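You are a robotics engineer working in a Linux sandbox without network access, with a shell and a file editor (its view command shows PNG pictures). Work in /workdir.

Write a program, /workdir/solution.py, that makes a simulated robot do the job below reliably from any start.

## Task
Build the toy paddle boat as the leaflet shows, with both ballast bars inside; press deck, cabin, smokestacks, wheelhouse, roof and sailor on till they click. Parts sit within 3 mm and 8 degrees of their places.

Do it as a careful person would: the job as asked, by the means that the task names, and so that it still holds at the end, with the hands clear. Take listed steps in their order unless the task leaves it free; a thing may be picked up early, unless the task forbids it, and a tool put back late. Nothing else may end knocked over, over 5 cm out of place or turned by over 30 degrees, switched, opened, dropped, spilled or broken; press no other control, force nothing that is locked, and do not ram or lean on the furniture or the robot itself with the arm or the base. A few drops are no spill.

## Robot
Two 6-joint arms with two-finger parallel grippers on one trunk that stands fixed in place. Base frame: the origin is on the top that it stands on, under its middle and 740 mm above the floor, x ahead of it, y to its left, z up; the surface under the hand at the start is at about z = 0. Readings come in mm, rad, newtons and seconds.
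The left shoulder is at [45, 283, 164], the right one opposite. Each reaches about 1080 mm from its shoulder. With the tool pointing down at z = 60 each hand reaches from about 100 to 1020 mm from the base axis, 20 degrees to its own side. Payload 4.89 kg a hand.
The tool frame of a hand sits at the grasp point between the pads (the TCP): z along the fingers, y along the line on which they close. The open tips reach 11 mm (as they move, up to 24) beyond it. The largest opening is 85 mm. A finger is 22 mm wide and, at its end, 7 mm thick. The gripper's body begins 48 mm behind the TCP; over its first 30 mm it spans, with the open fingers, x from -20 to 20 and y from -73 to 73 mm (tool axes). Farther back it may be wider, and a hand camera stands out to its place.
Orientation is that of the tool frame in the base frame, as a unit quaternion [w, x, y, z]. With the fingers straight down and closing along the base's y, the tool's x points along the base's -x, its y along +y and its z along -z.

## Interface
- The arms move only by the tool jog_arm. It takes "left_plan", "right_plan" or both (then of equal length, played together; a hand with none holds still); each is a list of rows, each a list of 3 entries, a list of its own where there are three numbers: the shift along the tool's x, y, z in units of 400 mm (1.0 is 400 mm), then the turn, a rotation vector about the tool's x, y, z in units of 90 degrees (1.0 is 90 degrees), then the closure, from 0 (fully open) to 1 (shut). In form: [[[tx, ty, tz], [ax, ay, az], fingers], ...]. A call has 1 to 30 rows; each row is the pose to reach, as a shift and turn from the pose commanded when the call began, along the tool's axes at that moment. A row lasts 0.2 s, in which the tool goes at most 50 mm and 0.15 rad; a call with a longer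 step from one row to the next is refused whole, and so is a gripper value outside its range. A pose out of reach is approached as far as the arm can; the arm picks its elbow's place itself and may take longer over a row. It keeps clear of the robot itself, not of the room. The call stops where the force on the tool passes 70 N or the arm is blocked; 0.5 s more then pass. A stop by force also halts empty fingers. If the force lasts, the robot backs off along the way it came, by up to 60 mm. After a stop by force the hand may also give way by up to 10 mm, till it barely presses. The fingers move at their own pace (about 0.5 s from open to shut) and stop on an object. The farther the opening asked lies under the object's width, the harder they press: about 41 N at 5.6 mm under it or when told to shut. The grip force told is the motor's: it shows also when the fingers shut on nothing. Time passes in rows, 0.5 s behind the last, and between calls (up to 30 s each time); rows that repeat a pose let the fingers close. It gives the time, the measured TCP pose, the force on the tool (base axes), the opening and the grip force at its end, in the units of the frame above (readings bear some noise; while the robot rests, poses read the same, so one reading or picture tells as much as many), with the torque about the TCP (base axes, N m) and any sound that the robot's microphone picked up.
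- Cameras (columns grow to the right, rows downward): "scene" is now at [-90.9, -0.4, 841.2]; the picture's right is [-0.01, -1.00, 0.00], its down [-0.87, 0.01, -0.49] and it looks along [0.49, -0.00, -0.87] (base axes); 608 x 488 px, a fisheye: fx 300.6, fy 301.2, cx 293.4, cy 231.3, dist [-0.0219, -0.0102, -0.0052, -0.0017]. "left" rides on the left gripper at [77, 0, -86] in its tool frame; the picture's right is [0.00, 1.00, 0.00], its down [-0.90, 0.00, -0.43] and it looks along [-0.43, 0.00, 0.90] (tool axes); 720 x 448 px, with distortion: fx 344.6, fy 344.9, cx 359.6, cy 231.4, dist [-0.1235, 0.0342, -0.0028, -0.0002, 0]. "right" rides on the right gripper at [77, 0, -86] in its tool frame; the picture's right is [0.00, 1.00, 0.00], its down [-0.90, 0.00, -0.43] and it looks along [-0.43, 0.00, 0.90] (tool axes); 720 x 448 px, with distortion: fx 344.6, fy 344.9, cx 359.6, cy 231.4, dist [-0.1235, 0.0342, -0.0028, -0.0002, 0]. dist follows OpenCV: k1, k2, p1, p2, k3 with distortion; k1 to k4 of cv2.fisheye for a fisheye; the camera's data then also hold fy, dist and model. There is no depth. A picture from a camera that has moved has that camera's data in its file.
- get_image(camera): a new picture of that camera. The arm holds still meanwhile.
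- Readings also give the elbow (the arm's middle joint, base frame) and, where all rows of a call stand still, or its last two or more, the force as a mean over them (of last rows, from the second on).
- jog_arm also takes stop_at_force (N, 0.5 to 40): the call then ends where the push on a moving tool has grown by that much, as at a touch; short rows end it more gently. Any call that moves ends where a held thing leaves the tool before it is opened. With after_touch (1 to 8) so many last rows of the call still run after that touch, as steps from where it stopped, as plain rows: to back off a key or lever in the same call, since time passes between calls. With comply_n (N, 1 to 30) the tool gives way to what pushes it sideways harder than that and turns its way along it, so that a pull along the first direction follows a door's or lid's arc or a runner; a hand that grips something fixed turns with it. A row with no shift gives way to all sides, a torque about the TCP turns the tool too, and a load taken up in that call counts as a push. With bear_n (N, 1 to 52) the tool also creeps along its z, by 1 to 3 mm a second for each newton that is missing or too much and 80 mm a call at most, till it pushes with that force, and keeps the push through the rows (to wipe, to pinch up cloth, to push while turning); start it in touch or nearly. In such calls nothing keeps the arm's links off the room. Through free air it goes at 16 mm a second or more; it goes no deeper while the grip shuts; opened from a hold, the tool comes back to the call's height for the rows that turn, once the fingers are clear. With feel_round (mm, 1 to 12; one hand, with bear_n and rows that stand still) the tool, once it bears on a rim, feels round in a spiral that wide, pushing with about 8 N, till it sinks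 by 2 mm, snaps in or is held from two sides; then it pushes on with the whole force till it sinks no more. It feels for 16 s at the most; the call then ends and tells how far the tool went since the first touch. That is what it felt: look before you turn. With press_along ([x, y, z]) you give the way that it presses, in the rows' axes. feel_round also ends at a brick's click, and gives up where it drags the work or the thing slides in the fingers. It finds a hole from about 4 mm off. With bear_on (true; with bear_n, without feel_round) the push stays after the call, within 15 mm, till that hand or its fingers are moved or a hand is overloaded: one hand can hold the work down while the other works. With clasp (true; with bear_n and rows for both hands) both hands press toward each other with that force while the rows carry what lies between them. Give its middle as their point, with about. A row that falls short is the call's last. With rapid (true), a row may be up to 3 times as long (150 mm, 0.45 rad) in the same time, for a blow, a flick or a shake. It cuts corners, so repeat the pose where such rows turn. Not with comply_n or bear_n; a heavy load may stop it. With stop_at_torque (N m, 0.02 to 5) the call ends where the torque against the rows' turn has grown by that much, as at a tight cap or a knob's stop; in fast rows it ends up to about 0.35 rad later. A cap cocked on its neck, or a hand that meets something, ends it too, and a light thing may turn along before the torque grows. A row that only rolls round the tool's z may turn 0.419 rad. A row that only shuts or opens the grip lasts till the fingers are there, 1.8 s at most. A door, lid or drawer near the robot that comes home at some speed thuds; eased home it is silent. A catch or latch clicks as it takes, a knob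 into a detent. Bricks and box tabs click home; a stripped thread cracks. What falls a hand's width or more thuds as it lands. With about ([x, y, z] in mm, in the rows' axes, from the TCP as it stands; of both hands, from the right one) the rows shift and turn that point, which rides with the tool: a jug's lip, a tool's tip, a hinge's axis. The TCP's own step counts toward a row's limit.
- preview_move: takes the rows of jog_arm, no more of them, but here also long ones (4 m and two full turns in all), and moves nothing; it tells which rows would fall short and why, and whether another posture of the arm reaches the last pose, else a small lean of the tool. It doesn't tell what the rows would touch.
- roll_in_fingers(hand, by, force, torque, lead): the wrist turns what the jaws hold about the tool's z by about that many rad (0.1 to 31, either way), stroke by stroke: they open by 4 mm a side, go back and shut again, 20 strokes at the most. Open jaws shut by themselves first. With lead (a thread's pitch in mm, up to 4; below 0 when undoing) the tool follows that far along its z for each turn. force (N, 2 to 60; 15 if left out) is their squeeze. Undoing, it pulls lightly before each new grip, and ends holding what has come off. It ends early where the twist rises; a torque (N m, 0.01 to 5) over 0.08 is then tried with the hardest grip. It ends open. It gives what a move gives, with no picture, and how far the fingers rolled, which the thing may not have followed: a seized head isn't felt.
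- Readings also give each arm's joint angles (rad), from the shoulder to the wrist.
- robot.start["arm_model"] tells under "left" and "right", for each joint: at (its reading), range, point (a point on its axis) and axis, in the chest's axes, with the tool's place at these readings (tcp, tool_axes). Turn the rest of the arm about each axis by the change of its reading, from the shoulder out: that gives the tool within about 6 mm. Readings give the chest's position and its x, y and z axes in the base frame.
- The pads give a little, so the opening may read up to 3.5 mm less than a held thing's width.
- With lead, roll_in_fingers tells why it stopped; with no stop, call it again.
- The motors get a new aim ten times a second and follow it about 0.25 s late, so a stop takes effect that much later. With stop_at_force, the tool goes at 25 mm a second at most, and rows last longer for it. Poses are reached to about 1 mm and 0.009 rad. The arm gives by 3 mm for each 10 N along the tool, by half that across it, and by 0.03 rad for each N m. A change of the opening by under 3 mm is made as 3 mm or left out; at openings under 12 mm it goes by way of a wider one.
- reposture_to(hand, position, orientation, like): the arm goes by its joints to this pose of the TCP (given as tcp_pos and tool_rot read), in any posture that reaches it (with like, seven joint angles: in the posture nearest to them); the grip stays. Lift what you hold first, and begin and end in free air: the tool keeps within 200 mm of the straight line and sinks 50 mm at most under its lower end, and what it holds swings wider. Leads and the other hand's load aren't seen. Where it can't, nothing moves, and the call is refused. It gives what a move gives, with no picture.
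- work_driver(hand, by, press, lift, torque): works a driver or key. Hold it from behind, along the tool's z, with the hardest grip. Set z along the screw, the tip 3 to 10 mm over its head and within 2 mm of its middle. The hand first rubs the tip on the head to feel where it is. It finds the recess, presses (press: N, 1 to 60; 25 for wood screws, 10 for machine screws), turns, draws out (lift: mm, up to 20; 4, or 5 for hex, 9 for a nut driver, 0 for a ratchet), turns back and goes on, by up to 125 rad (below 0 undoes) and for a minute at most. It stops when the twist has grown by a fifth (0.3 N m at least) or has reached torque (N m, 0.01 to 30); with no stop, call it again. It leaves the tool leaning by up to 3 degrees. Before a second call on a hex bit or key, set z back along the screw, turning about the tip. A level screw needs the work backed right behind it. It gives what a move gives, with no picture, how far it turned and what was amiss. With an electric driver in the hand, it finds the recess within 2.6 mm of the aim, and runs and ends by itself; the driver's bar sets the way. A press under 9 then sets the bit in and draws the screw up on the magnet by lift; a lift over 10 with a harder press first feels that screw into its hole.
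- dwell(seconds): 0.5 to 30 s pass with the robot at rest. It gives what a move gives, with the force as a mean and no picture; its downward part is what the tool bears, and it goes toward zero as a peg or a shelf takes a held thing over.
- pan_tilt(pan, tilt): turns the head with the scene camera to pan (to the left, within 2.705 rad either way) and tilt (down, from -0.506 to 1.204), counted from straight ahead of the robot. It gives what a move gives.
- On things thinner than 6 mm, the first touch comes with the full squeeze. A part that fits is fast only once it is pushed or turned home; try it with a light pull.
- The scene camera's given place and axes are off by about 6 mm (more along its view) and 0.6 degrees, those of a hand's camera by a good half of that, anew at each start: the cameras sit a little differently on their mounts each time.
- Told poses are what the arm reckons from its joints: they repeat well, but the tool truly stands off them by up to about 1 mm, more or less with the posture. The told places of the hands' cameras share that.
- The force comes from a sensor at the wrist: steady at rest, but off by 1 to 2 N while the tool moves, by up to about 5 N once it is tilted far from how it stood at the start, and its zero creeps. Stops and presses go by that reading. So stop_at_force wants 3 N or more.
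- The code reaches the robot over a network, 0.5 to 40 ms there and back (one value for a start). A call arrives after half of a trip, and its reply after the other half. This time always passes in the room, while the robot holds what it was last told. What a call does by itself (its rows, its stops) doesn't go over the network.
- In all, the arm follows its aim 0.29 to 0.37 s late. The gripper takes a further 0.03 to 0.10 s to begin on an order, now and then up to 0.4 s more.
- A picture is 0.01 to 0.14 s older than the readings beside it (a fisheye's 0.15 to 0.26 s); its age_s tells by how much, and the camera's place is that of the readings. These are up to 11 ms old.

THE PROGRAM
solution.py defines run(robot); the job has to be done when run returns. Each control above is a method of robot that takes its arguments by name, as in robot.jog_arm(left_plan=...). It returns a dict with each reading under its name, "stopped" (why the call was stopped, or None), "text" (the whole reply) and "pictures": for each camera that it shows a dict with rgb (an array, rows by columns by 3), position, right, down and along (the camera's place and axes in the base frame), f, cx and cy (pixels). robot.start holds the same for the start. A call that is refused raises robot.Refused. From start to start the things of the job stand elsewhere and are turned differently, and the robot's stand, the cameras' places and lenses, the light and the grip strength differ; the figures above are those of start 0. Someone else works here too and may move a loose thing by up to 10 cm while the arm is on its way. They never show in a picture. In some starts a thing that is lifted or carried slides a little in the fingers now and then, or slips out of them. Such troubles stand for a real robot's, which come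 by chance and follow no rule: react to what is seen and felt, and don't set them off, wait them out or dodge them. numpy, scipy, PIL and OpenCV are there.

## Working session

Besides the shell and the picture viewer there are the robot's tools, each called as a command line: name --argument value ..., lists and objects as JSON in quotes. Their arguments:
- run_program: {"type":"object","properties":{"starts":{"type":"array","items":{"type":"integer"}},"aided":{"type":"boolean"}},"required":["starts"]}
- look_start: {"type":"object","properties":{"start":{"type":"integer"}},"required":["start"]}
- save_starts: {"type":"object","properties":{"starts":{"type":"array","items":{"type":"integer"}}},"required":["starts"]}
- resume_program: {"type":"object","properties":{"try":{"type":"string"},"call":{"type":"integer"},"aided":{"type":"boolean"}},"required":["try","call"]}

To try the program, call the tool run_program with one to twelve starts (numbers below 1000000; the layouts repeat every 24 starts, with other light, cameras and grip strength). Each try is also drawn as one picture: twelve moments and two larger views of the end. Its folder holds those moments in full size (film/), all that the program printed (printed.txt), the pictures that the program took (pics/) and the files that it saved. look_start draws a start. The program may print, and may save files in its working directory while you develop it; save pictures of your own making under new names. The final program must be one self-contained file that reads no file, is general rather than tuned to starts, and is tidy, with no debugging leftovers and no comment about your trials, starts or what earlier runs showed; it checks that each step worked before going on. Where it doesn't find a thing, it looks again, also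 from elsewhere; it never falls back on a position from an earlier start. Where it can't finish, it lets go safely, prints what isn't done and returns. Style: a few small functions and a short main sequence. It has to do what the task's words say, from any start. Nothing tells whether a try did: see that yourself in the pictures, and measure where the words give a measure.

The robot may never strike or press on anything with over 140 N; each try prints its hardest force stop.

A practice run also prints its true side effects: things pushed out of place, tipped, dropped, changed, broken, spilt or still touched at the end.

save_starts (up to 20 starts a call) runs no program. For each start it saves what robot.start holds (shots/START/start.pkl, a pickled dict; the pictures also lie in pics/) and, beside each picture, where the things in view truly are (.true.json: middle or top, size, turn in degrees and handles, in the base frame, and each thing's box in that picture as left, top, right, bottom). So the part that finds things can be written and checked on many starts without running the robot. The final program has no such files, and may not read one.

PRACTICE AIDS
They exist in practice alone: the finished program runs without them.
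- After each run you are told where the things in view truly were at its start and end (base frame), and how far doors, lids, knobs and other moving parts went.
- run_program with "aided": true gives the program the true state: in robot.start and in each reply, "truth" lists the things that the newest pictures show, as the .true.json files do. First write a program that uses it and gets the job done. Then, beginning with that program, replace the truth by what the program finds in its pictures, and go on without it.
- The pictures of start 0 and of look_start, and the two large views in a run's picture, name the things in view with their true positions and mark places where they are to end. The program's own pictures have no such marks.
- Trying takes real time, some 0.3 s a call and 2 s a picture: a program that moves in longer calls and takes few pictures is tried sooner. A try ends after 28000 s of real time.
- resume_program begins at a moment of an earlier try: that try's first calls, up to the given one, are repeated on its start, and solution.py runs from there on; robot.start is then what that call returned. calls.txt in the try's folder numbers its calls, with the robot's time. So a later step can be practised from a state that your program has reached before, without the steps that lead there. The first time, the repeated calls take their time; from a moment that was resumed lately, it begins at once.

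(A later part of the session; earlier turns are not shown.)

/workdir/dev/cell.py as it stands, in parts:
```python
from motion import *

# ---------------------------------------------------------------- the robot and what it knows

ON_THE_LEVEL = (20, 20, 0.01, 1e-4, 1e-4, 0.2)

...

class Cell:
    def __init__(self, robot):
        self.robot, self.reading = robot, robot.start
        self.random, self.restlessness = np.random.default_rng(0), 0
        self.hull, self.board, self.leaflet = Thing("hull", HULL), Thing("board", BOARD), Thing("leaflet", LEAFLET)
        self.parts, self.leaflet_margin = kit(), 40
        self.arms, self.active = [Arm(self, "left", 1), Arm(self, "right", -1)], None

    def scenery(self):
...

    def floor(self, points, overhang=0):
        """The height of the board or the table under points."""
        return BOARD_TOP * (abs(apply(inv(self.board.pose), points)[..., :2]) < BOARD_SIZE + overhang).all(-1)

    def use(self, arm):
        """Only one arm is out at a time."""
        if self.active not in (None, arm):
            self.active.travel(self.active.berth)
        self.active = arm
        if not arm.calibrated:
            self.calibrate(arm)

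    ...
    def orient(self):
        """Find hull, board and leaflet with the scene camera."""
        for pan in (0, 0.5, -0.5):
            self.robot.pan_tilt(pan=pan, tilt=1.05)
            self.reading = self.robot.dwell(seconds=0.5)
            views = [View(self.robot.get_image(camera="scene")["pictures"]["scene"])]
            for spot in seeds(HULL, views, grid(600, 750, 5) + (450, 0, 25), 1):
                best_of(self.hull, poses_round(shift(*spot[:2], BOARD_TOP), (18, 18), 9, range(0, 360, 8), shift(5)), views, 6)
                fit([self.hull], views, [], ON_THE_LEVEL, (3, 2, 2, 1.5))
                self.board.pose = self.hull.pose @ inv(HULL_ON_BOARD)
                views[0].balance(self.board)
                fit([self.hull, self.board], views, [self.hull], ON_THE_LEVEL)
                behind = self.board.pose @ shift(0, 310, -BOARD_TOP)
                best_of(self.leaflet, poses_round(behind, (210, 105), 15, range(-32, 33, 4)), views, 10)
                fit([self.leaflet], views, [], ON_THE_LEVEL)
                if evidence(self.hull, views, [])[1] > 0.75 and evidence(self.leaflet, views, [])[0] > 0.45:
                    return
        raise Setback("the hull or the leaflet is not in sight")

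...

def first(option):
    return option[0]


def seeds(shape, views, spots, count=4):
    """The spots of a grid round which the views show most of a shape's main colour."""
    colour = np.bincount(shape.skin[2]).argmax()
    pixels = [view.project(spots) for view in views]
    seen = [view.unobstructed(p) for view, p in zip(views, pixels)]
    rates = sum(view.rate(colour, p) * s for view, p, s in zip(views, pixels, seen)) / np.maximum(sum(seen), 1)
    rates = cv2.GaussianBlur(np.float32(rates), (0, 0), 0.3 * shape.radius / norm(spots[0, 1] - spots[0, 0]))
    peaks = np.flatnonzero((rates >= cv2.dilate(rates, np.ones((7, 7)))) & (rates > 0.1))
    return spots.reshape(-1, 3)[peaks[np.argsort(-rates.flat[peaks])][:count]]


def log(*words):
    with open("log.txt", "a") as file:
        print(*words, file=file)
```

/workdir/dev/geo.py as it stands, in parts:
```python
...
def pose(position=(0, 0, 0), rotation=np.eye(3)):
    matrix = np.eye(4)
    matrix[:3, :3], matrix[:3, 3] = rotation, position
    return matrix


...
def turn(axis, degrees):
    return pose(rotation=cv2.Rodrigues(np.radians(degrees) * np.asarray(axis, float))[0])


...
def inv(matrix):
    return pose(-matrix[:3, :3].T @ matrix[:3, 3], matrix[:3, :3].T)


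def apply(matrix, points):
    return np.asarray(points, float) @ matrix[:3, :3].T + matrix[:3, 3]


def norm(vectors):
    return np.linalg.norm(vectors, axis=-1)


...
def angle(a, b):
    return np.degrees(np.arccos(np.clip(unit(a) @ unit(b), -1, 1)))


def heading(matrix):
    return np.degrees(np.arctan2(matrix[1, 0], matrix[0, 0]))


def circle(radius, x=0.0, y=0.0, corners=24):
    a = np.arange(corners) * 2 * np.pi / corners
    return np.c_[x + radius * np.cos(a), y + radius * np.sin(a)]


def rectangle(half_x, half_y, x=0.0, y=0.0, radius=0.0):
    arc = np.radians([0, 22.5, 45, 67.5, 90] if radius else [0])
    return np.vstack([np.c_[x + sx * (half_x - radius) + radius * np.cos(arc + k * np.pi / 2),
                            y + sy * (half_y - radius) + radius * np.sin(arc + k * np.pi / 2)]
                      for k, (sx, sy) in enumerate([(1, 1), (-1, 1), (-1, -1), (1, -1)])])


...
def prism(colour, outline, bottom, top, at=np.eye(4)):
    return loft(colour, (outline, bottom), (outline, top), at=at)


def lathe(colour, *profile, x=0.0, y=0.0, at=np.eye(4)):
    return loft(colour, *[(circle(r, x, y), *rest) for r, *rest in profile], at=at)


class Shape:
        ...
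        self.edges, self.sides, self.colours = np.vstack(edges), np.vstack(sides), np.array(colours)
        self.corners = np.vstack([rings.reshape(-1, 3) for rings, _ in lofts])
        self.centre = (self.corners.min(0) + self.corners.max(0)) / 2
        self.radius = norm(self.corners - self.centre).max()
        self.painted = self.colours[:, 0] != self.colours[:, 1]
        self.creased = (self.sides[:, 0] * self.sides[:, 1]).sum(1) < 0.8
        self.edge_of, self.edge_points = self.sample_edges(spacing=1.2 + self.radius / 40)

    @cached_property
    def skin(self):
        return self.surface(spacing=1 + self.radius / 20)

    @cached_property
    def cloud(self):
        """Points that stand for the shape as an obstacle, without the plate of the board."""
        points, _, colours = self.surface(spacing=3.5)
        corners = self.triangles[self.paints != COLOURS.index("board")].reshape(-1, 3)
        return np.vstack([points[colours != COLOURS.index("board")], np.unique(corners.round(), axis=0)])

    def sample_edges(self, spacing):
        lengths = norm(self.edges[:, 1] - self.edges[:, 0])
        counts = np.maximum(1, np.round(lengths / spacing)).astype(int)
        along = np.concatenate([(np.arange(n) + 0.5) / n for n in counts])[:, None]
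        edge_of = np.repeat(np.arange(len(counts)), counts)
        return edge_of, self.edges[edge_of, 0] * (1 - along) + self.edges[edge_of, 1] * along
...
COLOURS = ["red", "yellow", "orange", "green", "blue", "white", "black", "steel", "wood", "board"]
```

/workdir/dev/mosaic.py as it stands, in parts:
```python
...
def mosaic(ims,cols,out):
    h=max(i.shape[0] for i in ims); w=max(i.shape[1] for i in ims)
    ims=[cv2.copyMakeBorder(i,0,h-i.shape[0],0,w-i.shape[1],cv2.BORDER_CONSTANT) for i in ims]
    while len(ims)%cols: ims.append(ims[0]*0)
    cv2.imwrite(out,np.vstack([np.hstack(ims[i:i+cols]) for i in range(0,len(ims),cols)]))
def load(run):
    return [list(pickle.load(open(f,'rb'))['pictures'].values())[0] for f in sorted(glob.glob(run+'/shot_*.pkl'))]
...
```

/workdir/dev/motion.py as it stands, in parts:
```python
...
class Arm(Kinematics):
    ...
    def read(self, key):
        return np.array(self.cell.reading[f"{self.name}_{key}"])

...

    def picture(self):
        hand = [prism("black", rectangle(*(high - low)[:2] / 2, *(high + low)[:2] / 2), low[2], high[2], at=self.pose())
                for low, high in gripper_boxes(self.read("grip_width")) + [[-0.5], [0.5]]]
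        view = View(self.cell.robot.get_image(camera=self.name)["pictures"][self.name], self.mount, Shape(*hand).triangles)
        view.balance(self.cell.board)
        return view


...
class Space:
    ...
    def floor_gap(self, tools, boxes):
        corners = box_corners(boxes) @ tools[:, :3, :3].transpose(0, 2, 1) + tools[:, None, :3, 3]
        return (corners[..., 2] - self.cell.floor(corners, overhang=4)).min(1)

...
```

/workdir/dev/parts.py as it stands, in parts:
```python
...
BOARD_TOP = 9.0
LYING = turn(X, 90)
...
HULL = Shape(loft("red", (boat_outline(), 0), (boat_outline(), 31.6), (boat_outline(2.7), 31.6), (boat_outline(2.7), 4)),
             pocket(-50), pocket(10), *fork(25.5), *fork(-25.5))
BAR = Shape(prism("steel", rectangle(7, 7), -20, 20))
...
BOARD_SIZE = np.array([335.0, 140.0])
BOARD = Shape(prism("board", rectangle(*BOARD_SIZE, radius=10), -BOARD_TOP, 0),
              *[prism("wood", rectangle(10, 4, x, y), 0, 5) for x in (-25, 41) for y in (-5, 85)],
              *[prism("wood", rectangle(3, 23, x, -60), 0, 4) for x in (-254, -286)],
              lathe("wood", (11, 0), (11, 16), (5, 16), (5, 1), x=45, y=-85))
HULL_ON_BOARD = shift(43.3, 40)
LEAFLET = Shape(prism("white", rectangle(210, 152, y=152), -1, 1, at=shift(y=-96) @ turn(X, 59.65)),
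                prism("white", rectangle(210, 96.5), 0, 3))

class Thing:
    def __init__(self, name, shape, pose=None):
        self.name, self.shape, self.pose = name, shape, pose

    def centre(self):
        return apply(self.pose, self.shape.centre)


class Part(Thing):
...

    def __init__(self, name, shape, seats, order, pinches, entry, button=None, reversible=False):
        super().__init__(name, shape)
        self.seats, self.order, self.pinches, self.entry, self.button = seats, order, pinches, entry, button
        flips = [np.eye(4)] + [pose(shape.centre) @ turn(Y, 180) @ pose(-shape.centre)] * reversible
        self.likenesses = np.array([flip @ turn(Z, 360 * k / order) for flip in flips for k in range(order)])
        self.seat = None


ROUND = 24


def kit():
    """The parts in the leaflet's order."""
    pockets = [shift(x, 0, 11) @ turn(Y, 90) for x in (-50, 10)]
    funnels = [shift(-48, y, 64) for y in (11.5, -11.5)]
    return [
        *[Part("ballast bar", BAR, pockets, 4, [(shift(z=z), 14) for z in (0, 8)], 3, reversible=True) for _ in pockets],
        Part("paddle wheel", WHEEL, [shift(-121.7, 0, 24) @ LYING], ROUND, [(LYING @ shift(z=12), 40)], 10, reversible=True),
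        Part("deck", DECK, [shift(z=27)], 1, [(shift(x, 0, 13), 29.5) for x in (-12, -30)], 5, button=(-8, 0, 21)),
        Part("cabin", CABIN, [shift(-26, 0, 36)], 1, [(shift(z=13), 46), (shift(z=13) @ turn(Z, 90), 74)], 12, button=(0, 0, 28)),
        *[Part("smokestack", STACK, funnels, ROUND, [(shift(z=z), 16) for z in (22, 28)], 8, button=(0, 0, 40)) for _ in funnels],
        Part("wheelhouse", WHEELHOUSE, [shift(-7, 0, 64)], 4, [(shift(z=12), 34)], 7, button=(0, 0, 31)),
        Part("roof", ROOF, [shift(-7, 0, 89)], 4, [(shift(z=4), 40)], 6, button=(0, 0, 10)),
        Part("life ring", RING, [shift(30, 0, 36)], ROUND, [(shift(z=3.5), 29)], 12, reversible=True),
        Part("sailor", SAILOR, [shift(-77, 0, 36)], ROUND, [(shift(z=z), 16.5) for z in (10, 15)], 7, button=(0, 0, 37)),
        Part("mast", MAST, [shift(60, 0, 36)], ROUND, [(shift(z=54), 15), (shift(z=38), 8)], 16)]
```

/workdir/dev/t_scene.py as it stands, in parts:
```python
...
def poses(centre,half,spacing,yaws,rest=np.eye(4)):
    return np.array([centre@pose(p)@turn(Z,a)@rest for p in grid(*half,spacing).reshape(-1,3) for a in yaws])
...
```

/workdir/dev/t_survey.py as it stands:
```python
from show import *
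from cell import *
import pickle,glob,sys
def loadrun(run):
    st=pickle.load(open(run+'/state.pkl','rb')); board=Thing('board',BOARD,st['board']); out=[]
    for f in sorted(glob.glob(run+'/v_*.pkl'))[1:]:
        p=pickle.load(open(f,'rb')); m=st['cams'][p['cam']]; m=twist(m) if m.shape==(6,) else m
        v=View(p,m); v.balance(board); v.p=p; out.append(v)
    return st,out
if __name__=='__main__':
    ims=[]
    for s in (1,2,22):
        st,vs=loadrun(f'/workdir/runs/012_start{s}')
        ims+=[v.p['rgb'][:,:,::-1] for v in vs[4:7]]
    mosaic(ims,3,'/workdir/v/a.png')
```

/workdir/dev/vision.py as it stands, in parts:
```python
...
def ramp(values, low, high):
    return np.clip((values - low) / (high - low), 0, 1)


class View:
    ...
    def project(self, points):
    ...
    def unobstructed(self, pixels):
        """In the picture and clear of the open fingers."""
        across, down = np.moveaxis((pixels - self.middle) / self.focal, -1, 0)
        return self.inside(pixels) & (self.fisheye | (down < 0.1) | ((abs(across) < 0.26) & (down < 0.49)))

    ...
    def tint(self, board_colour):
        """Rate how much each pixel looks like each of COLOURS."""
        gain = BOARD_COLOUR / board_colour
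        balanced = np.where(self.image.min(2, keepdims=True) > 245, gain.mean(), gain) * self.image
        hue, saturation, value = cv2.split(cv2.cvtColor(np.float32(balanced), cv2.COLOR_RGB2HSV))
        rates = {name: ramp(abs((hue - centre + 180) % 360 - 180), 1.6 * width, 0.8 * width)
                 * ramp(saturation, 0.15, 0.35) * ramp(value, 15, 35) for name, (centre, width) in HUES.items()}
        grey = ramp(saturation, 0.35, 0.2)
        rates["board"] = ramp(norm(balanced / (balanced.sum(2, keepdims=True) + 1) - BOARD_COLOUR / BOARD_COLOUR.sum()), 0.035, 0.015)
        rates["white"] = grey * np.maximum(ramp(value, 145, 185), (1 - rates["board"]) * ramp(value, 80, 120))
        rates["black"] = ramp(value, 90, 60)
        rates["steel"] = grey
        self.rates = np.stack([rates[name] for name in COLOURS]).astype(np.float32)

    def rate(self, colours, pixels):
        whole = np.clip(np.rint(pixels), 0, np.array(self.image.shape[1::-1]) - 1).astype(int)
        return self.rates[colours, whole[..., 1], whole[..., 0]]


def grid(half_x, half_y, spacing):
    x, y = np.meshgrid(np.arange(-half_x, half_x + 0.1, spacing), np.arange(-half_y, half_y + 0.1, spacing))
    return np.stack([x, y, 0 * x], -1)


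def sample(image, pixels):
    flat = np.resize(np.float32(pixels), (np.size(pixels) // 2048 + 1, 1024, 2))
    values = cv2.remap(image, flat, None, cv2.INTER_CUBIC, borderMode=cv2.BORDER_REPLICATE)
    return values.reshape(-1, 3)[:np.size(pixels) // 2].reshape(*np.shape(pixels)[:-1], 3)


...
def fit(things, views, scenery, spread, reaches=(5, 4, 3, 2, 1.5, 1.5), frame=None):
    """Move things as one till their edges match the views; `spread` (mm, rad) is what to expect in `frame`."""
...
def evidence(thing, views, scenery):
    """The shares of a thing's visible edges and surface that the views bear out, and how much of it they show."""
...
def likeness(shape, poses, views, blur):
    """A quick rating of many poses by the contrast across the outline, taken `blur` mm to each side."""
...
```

View /workdir/v/a.png

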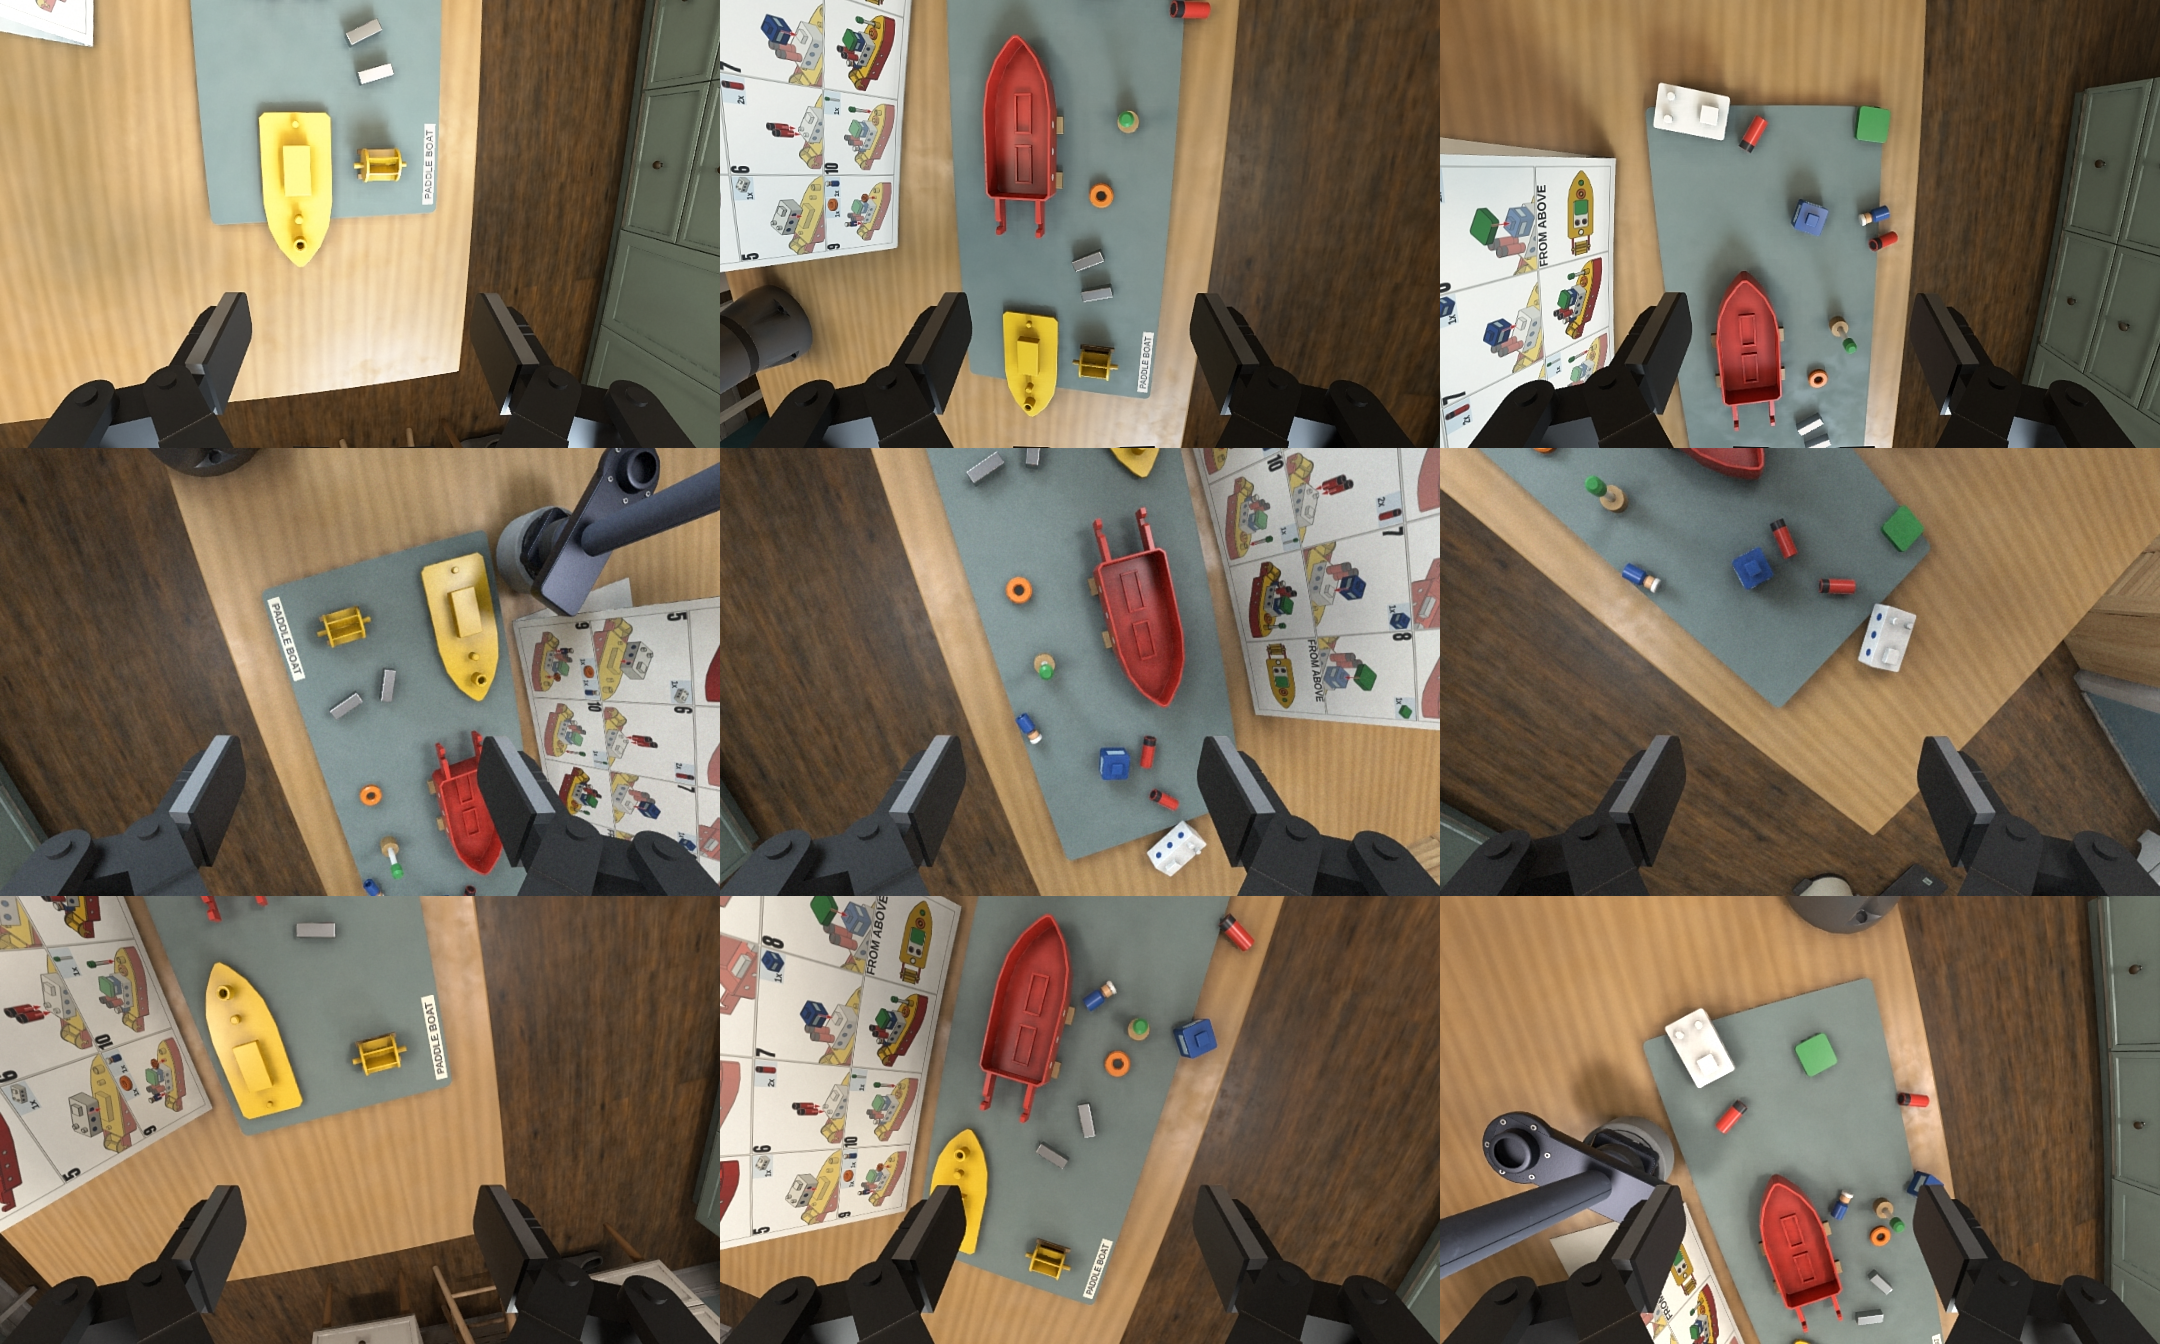

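```bash
cd /workdir/dev; python3 - <<'EOF'
s=open('motion.py').read()
s=s.replace('''    def picture(self):
''','''    def picture(self):
        self.cell.reading = self.cell.robot.dwell(seconds=0.5)
''')
open('motion.py','w').write(s)
s=open('vision.py').read()
s=s.replace('''        rates["steel"] = grey
''','''        around = cv2.medianBlur(np.uint8(np.minimum(value[::4, ::4], 255)), 21)
        apart = abs(value / (cv2.resize(around, value.shape[::-1]) + 1.0) - 1)
        rates["steel"] = grey * np.maximum(ramp(apart, 0.05, 0.2), 1 - rates["board"])
''')
open('vision.py','w').write(s)
s=open('geo.py').read()
s=s.replace('''    @cached_property
    def cloud(self):''','''    @cached_property
    def beacon(self):
        """The most telling colour and the middle of where it is."""
        points, _, colours = self.skin
        colour = (np.bincount(colours, minlength=len(COLOURS)) * np.where(np.arange(len(COLOURS)) < 5, 10, 1)).argmax()
        return colour, points[colours == colour].mean(0)

    @cached_property
    def cloud(self):''')
open('geo.py','w').write(s)
s=open('cell.py').read()
a=s.index("def seeds("); b=s.index("def log(")
s=s[:a]+s[b:]
a=s.index("ON_THE_LEVEL ="); b=s.index("class Cell")
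s=s[:a]+s[b:]
s=s.replace("seeds(HULL, views, grid(600, 750, 5) + (450, 0, 25), 1)","seeds(HULL, views, grid(600, 750, 5) + (450, 0, 25), [], 1)")
s=s.replace("from motion import *","from motion import *\nfrom finder import *")
s=s.replace("self.floor","self.floor")
a=s.index("    def floor(self"); b=s.index("    def use(self")
s=s[:a]+s[b:]
s=s.replace('''def first(option):
    return option[0]


''','')
open('cell.py','w').write(s)
s=open('motion.py').read()
s=s.replace("self.cell.floor(corners, overhang=4)","floor(self.cell.board, corners, overhang=4)")
open('motion.py','w').write(s)
s=open('parts.py').read()
s=s.replace('''class Thing:''','''def floor(board, points, overhang=0):
    """The height of the board or the table under points."""
    return BOARD_TOP * (abs(apply(inv(board.pose), points)[..., :2]) < BOARD_SIZE + overhang).all(-1)


class Thing:''')
s=s.replace('''        self.seat = None
''','''        self.seat = None
        self.rests = []
        for rest in [LYING] * lying + [turn(axis, degrees) for axis in (X, Y) for degrees in (0, 90, -90, 180)]:
            if all((self.likenesses[:, :3, :3] @ known[2, :3] @ rest[2, :3]).max() < 0.9 for known in self.rests):
                self.rests.append(pose(-apply(rest, shape.beacon[1]) * (1, 1, 0) - apply(rest, shape.corners).min(0) * Z) @ rest)
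''').replace("button=None, reversible=False):","button=None, reversible=False, lying=False):")
s=s.replace("3, reversible=True) for","3, reversible=True, lying=True) for").replace("10, reversible=True)","10, reversible=True, lying=True)")
s=s.replace("button=(0, 0, 40))","button=(0, 0, 40), lying=True)").replace("button=(0, 0, 37))","button=(0, 0, 37), lying=True)")
s=s.replace('''lathe("wood", (11, 0)''','''prism("white", rectangle(49.5, 6.8, -272.5, -127.2), 0, 0.3),
              lathe("wood", (11, 0)''')
open('parts.py','w').write(s)
s=open('geo.py').read()
s=s.replace('''def circle(''','''def first(option):
    return option[0]


def circle(''')
open('geo.py','w').write(s)
EOF
cat > finder.py <<'EOF'
from vision import *

# ---------------------------------------------------------------- finding things

ON_THE_LEVEL = (20, 20, 0.01, 1e-4, 1e-4, 0.2)
ANY_WAY = (8, 8, 4, 0.15, 0.15, 0.3)


def poses_round(frame, half_size, spacing, yaws, rest=np.eye(4)):
    spots = np.array([frame @ pose(spot) for spot in grid(*half_size, spacing).reshape(-1, 3)])
    return (spots[:, None] @ np.array([turn(Z, yaw) @ rest for yaw in yaws])).reshape(-1, 4, 4)


def best_of(thing, poses, views, blur):
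    ratings = likeness(thing.shape, poses, views, blur)
    thing.pose = poses[ratings.argmax()]
    return ratings.max()


def claimed(view, things, colour):
    """The pixels in which other things already account for a colour."""
    mask = np.zeros(view.image.shape[:2], np.uint8)
    alike = [COLOURS.index(c) for c in ("white", "black", "steel")] if colour >= COLOURS.index("white") else [colour]
    for thing in things:
        triangles = apply(thing.pose, thing.shape.triangles[np.isin(thing.shape.paints, alike) | (thing.shape is LEAFLET)])
        for corners in view.project(triangles[(apply(inv(view.pose), triangles)[..., 2] > 20).all(1)]):
            cv2.fillConvexPoly(mask, np.int32(np.rint(corners)), 1)
    return cv2.dilate(mask, np.ones((5, 5)))


def seeds(shape, views, spots, others, count):
    """The spots of a grid round which the views show most of a shape's telling colour."""
    colour, total, seen = shape.beacon[0], 0, 0
    for view in views:
        pixels = view.project(spots)
        clear = view.unobstructed(pixels) & (cv2.remap(claimed(view, others, colour), np.float32(pixels), None, cv2.INTER_NEAREST) == 0)
        total, seen = total + view.rate(colour, pixels) * clear, seen + clear
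    rates = cv2.GaussianBlur(np.float32(total / np.maximum(seen, 1)), (0, 0), 0.25 * shape.radius / norm(spots[0, 1, :2] - spots[0, 0, :2]))
    peaks = np.flatnonzero((rates >= cv2.dilate(rates, np.ones((7, 7)))) & (rates > 0.12))
    chosen = []
    for spot in spots.reshape(-1, 3)[peaks[np.argsort(-rates.flat[peaks])]]:
        if len(chosen) < count and all(norm(spot - known) > shape.radius for known in chosen):
            chosen.append(spot)
    return chosen


def quality(part, views, scenery):
    edges, paint, shown = evidence(part, views, scenery)
    return edges * min(1, 0.2 + paint) * min(1, shown / 0.3)


def showing(part, views):
    return [view for view in views if view.unobstructed(view.project(part.centre()))]


def guesses(part, views, area, board, others, rests):
    """Likely poses of a part that lies over a grid of floor spots, the likeliest first."""
    found, size = [], part.shape.radius
    for rest in rests:
        height = apply(rest, part.shape.beacon[1])[2]
        spots = area + (floor(board, area) + 1.2 * height)[..., None] * Z
        for spot in seeds(part.shape, views, spots, others, 6):
            near = [view for view in views if view.unobstructed(view.project(spot))]
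            spot = spot - 1.2 * height * Z
            period = 360 / part.order if abs(rest[2, 2]) > 0.9 else 180 if part.reversible else 360
            for start in np.arange(0, period, 180):
                best_of(part, poses_round(pose(spot), (size / 5,) * 2, size / 5, start + np.arange(0, min(period, 180), 15), rest), near, 1.5 + size / 15)
                rough = pose(rotation=part.pose[:3, :3]) @ pose(-part.shape.centre)
                rating = best_of(part, poses_round(pose(part.centre()), (size / 7,) * 2, size / 14, (-8, -4, 0, 4, 8), rough), near, 1.5)
                found.append((rating, part.pose))
    return [where for rating, where in sorted(found, key=first, reverse=True)]


def find(part, views, area, board, scenery, rests):
    """Search the views for a part; gives it the best pose found and tells how good that is."""
    others = [thing for thing in scenery if thing is not part]
    best = 0, None
    for part.pose in guesses(part, views, area, board, others, rests)[:4]:
        near = showing(part, views)
        fit([part], near, others, ANY_WAY, (6, 5, 4, 3, 2, 2, 1.5))
        q = quality(part, near, others)
        trail.append((round(q, 2), part.pose, evidence(part, near, others)))
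        best = max(best, (q, part.pose), key=first)
    rating, part.pose = best
    return rating

trail = []
EOF
cat > t_find.py <<'EOF'
from t_survey import *
import finder,time
KEY={'ballast bar':'bar','paddle wheel':'paddle wheel','deck':'deck','cabin':'cabin','smokestack':'smokestack','wheelhouse':'boat wheelhouse','roof':'roof','life ring':'ring','sailor':'sailor','mast':'mast'}
def err(part,P,truth):
    c=apply(P,part.shape.centre); t=min((t for t in truth if KEY[part.name] in t['name']),key=lambda t:norm(c-t['centre']))
    dy=0 if part.order==ROUND or part.name=='ballast bar' else (heading(P)-t['yaw']+180/part.order)%(360/part.order)-180/part.order
    return norm(c-t['centre']),dy,angle(P[:3,2],Z)
if __name__=='__main__':
  for run in sys.argv[1:]:
    st,vs=loadrun(run); truth=pickle.load(open(f'/workdir/shots/{run.split("start")[1]}/start.pkl','rb')); 
    from reach import truth as TR; truth=TR(int(run.split("start")[1]))
    survey=[v for v in vs if v.p['stage']=='survey'][-3:]
    board=Thing('board',BOARD,st['board']); things=[board,Thing('hull',HULL,st['hull']),Thing('leaflet',LEAFLET,st['leaflet'])]
    area=apply(board.pose,grid(450,230,3)+(0,-20,-9))
    parts=kit(); line=''
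    t0=time.time()
    for part in sorted(parts,key=lambda p:(p.shape is BAR,-len(p.shape.cloud)*0-np.prod(np.ptp(p.shape.corners,axis=0)))):
        finder.trail.clear()
        q=find(part,survey,area,board,things,part.rests[:1])
        if part.pose is None: line+=f' {part.name[-5:]} NONE;'; continue
        things.append(part); e=err(part,part.pose,truth)
        wrong=[a for a,P,_ in finder.trail if err(part,P,truth)[0]>12 or abs(err(part,P,truth)[1])>20]
        line+=f' {part.name[-5:]} {q:.2f}/{max(wrong,default=0):.2f} {e[0]:.0f}'+(f' yaw{e[1]:.0f}' if abs(e[1])>3 else '')+';'
    print(run[-7:],f'{time.time()-t0:.0f}s',line,flush=True)
EOF
python3 t_find.py ../runs/012_start{1,2,4,10,18,22} ../runs/011_start{0,12}
```

```text
Traceback (most recent call last):
  File "/workdir/dev/t_find.py", line 19, in <module>
    q=find(part,survey,area,board,things,part.rests[:1])
  File "/workdir/dev/finder.py", line 78, in find
    for part.pose in guesses(part, views, area, board, others, rests)[:4]:
                     ~~~~~~~^^^^^^^^^^^^^^^^^^^^^^^^^^^^^^^^^^^^^^^^^
  File "/workdir/dev/finder.py", line 65, in guesses
    period = 360 / part.order if abs(rest[2, 2]) > 0.9 else 180 if part.reversible else 360
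                                                                   ^^^^^^^^^^^^^^^
AttributeError: 'Part' object has no attribute 'reversible'
```

```bash
cd /workdir/dev; sed -i 's/^        self.seat = None$/        self.reversible, self.seat = reversible, None/' parts.py; python3 -c "
from parts import *
for p in kit(): print(p.name,len(p.rests),COLOURS[p.shape.beacon[0]],p.shape.beacon[1].round(1),len(p.shape.edge_points),len(p.shape.skin[0]),len(p.shape.cloud))"; python3 t_find.py ../runs/012_start{1,2,4,10} > /tmp/a.txt & python3 t_find.py ../runs/012_start{18,22} ../runs/011_start{0,12}; wait; cat /tmp/a.txt
```

```text
ballast bar 2 steel [-0.  -0.1 -0. ] 156 587 222
ballast bar 2 steel [-0.  -0.1 -0. ] 156 587 222
paddle wheel 2 yellow [-0.   0.  -0.1] 1896 931 713
deck 6 yellow [-9.  -0.   6.2] 1300 1712 5130
cabin 6 white [ 0.5  0.  15.9] 860 1377 1405
smokestack 3 red [ 0.  0. 13.] 816 607 332
smokestack 3 red [ 0.  0. 13.] 816 607 332
wheelhouse 3 blue [-0.  0. 14.] 480 1096 548
roof 3 green [-0.1  0.   4.7] 260 841 413
life ring 2 orange [-0.   0.   3.9] 816 770 382
sailor 3 blue [0.  0.  9.6] 792 556 372
mast 3 green [-0.1 -0.  58.1] 960 312 301
start18 13s  deck 0.77/0.25 1; cabin 0.70/0.52 3; wheel 0.67/0.00 2; house 0.85/0.10 5; roof 0.79/0.04 2; mast 0.60/0.00 6; ailor 0.88/0.00 2; stack 0.84/0.00 3; stack 0.74/0.22 1;  ring 0.31/0.31 300; t bar 0.25/0.25 208; t bar 0.36/0.36 241;
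start22 10s  deck 0.75/0.28 3; cabin 0.81/0.59 2; wheel 0.77/0.05 4; house 0.74/0.13 5; roof 0.98/0.02 5; mast 0.81/0.00 2; ailor 0.77/0.00 2; stack 0.94/0.00 1; stack 0.92/0.00 2;  ring 0.10/0.10 381; t bar 0.56/0.56 169; t bar 0.43/0.43 406;
_start0 10s  deck 0.79/0.26 2; cabin 0.80/0.60 3; wheel 0.69/0.07 3; house 0.78/0.10 2; roof 0.98/0.07 3; mast 0.83/0.00 2; ailor 0.76/0.29 2; stack 0.98/0.00 5; stack 0.97/0.00 2;  ring 0.13/0.13 250; t bar 0.32/0.32 340; t bar 0.83/0.31 2;
start12 9s  deck 0.72/0.23 2; cabin 0.43/0.40 4; wheel 0.72/0.10 2; house 0.57/0.43 3; roof 0.83/0.04 4; mast 0.84/0.00 5; ailor 0.90/0.17 6; stack 0.92/0.57 8; stack 0.79/0.57 8;  ring 0.12/0.12 395; t bar 0.61/0.61 117; t bar 0.52/0.52 214;
_start1 14s  deck 0.84/0.22 1; cabin 0.84/0.62 2; wheel 0.74/0.14 2; house 0.77/0.12 9; roof 0.97/0.05 2; mast 0.86/0.00 1; ailor 0.87/0.40 2; stack 0.99/0.00 3; stack 0.62/0.00 10;  ring 0.52/0.52 481; t bar 0.44/0.44 15; t bar 0.42/0.42 456;
_start2 10s  deck 0.84/0.33 1; cabin 0.66/0.53 1; wheel 0.71/0.11 1; house 0.65/0.13 1; roof 0.85/0.03 3; mast 0.57/0.00 2; ailor 0.69/0.18 1; stack 0.87/0.00 2; stack 0.81/0.00 4;  ring 0.04/0.04 375; t bar 0.46/0.46 145; t bar 0.38/0.38 245;
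_start4 8s  deck 0.68/0.23 2; cabin 0.68/0.55 1; wheel 0.62/0.11 2; house 0.63/0.10 2; roof 0.65/0.07 4; mast 0.72/0.00 3; ailor 0.82/0.34 4; stack 0.90/0.00 2; stack 0.82/0.00 1;  ring 0.03/0.03 293; t bar 0.40/0.40 82; t bar 0.48/0.48 170;
start10 12s  deck 0.35/0.22 4 yaw4; cabin 0.65/0.53 4; wheel 0.53/0.11 9; house 0.15/0.15 16 yaw37; roof 0.99/0.06 6; mast 0.39/0.00 7; ailor 0.42/0.42 20; stack 0.91/0.74 7; stack 0.60/0.39 7;  ring 0.02/0.02 183; t bar 0.51/0.48 11; t bar 0.48/0.48 190;
```

```bash
cd /workdir/dev; cat > t_col.py <<'EOF'
from t_find import *
from reach import truth as TR
ims=[]
for run in ['012_start1','012_start2','012_start4','012_start18','012_start22','011_start0','011_start12','012_start10']:
    st,vs=loadrun('../runs/'+run); board=Thing('board',BOARD,st['board']); T=TR(int(run.split('start')[1]))
    def hsv(v,pts):
        px=v.project(pts); px=px[v.unobstructed(px)]
        b=v.project(apply(board.pose,grid(*BOARD_SIZE,10))); seen=sample(v.image,b[v.unobstructed(b)]); seen=seen[np.ptp(seen,axis=1)<0.3*seen.max(1)]
        c=sample(v.image,px)*BOARD_COLOUR/np.median(seen,0)
        return cv2.cvtColor(np.float32(c[None]),cv2.COLOR_RGB2HSV)[0],np.median(seen,0)
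    r=[t for t in T if 'ring' in t['name']][0]['centre']
    v=[v for v in vs if 'ring' in v.p['stage']][0]
    h,b=hsv(v,np.c_[circle(10)+r[:2],np.full(24,18)]); s=f'{run} board {b.round()} ring {np.median(h,0)}'
    v=vs[5]; h,_=hsv(v,apply(board.pose,np.vstack([grid(300,10,10).reshape(-1,3)+(0,-170,-9),grid(20,100,10).reshape(-1,3)+(380,0,-9)])))
    print(s,'table',np.percentile(h,10,0),np.percentile(h,90,0))
    if len(ims)<9:
        ims+=[v.p['rgb'][:,:,::-1],cv2.cvtColor(np.uint8(255*v.rates[7]),8),np.uint8(255*np.dstack([v.rates[5],v.rates[1],v.rates[2]]))]
mosaic(ims,3,'/workdir/v/a.png')
EOF
python3 t_col.py
```

```text
012_start1 board [153. 170. 165.] ring [ 31.08   0.53 186.63] table [ 34.12   0.39 159.54] [ 35.18   0.48 184.25]
012_start2 board [131. 148. 147.] ring [ 29.79   0.64 218.06] table [ 32.43   0.32 161.11] [ 35.63   0.46 205.9 ]
012_start4 board [106. 116. 112.] ring [ 22.85   0.55 245.36] table [ 33.28   0.32 144.85] [ 36.4    0.46 199.69]
012_start18 board [119. 136. 132.] ring [ 24.07   0.6  229.97] table [ 32.22   0.28 152.27] [ 35.21   0.43 187.59]
012_start22 board [118. 125. 116.] ring [ 25.2    0.67 230.82] table [ 31.92   0.28 151.32] [ 35.53   0.45 186.89]
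011_start0 board [136. 146. 140.] ring [ 29.88   0.68 201.31] table [ 34.47   0.33 154.1 ] [ 35.84   0.45 171.64]
011_start12 board [136. 142. 132.] ring [ 28.84   0.73 209.81] table [ 32.78   0.28 133.02] [ 48.44   0.44 186.85]
012_start10 board [152. 161. 151.] ring [ 39.02   0.32 187.35] table [ 34.22   0.22 165.92] [ 35.64   0.42 183.3 ]
```

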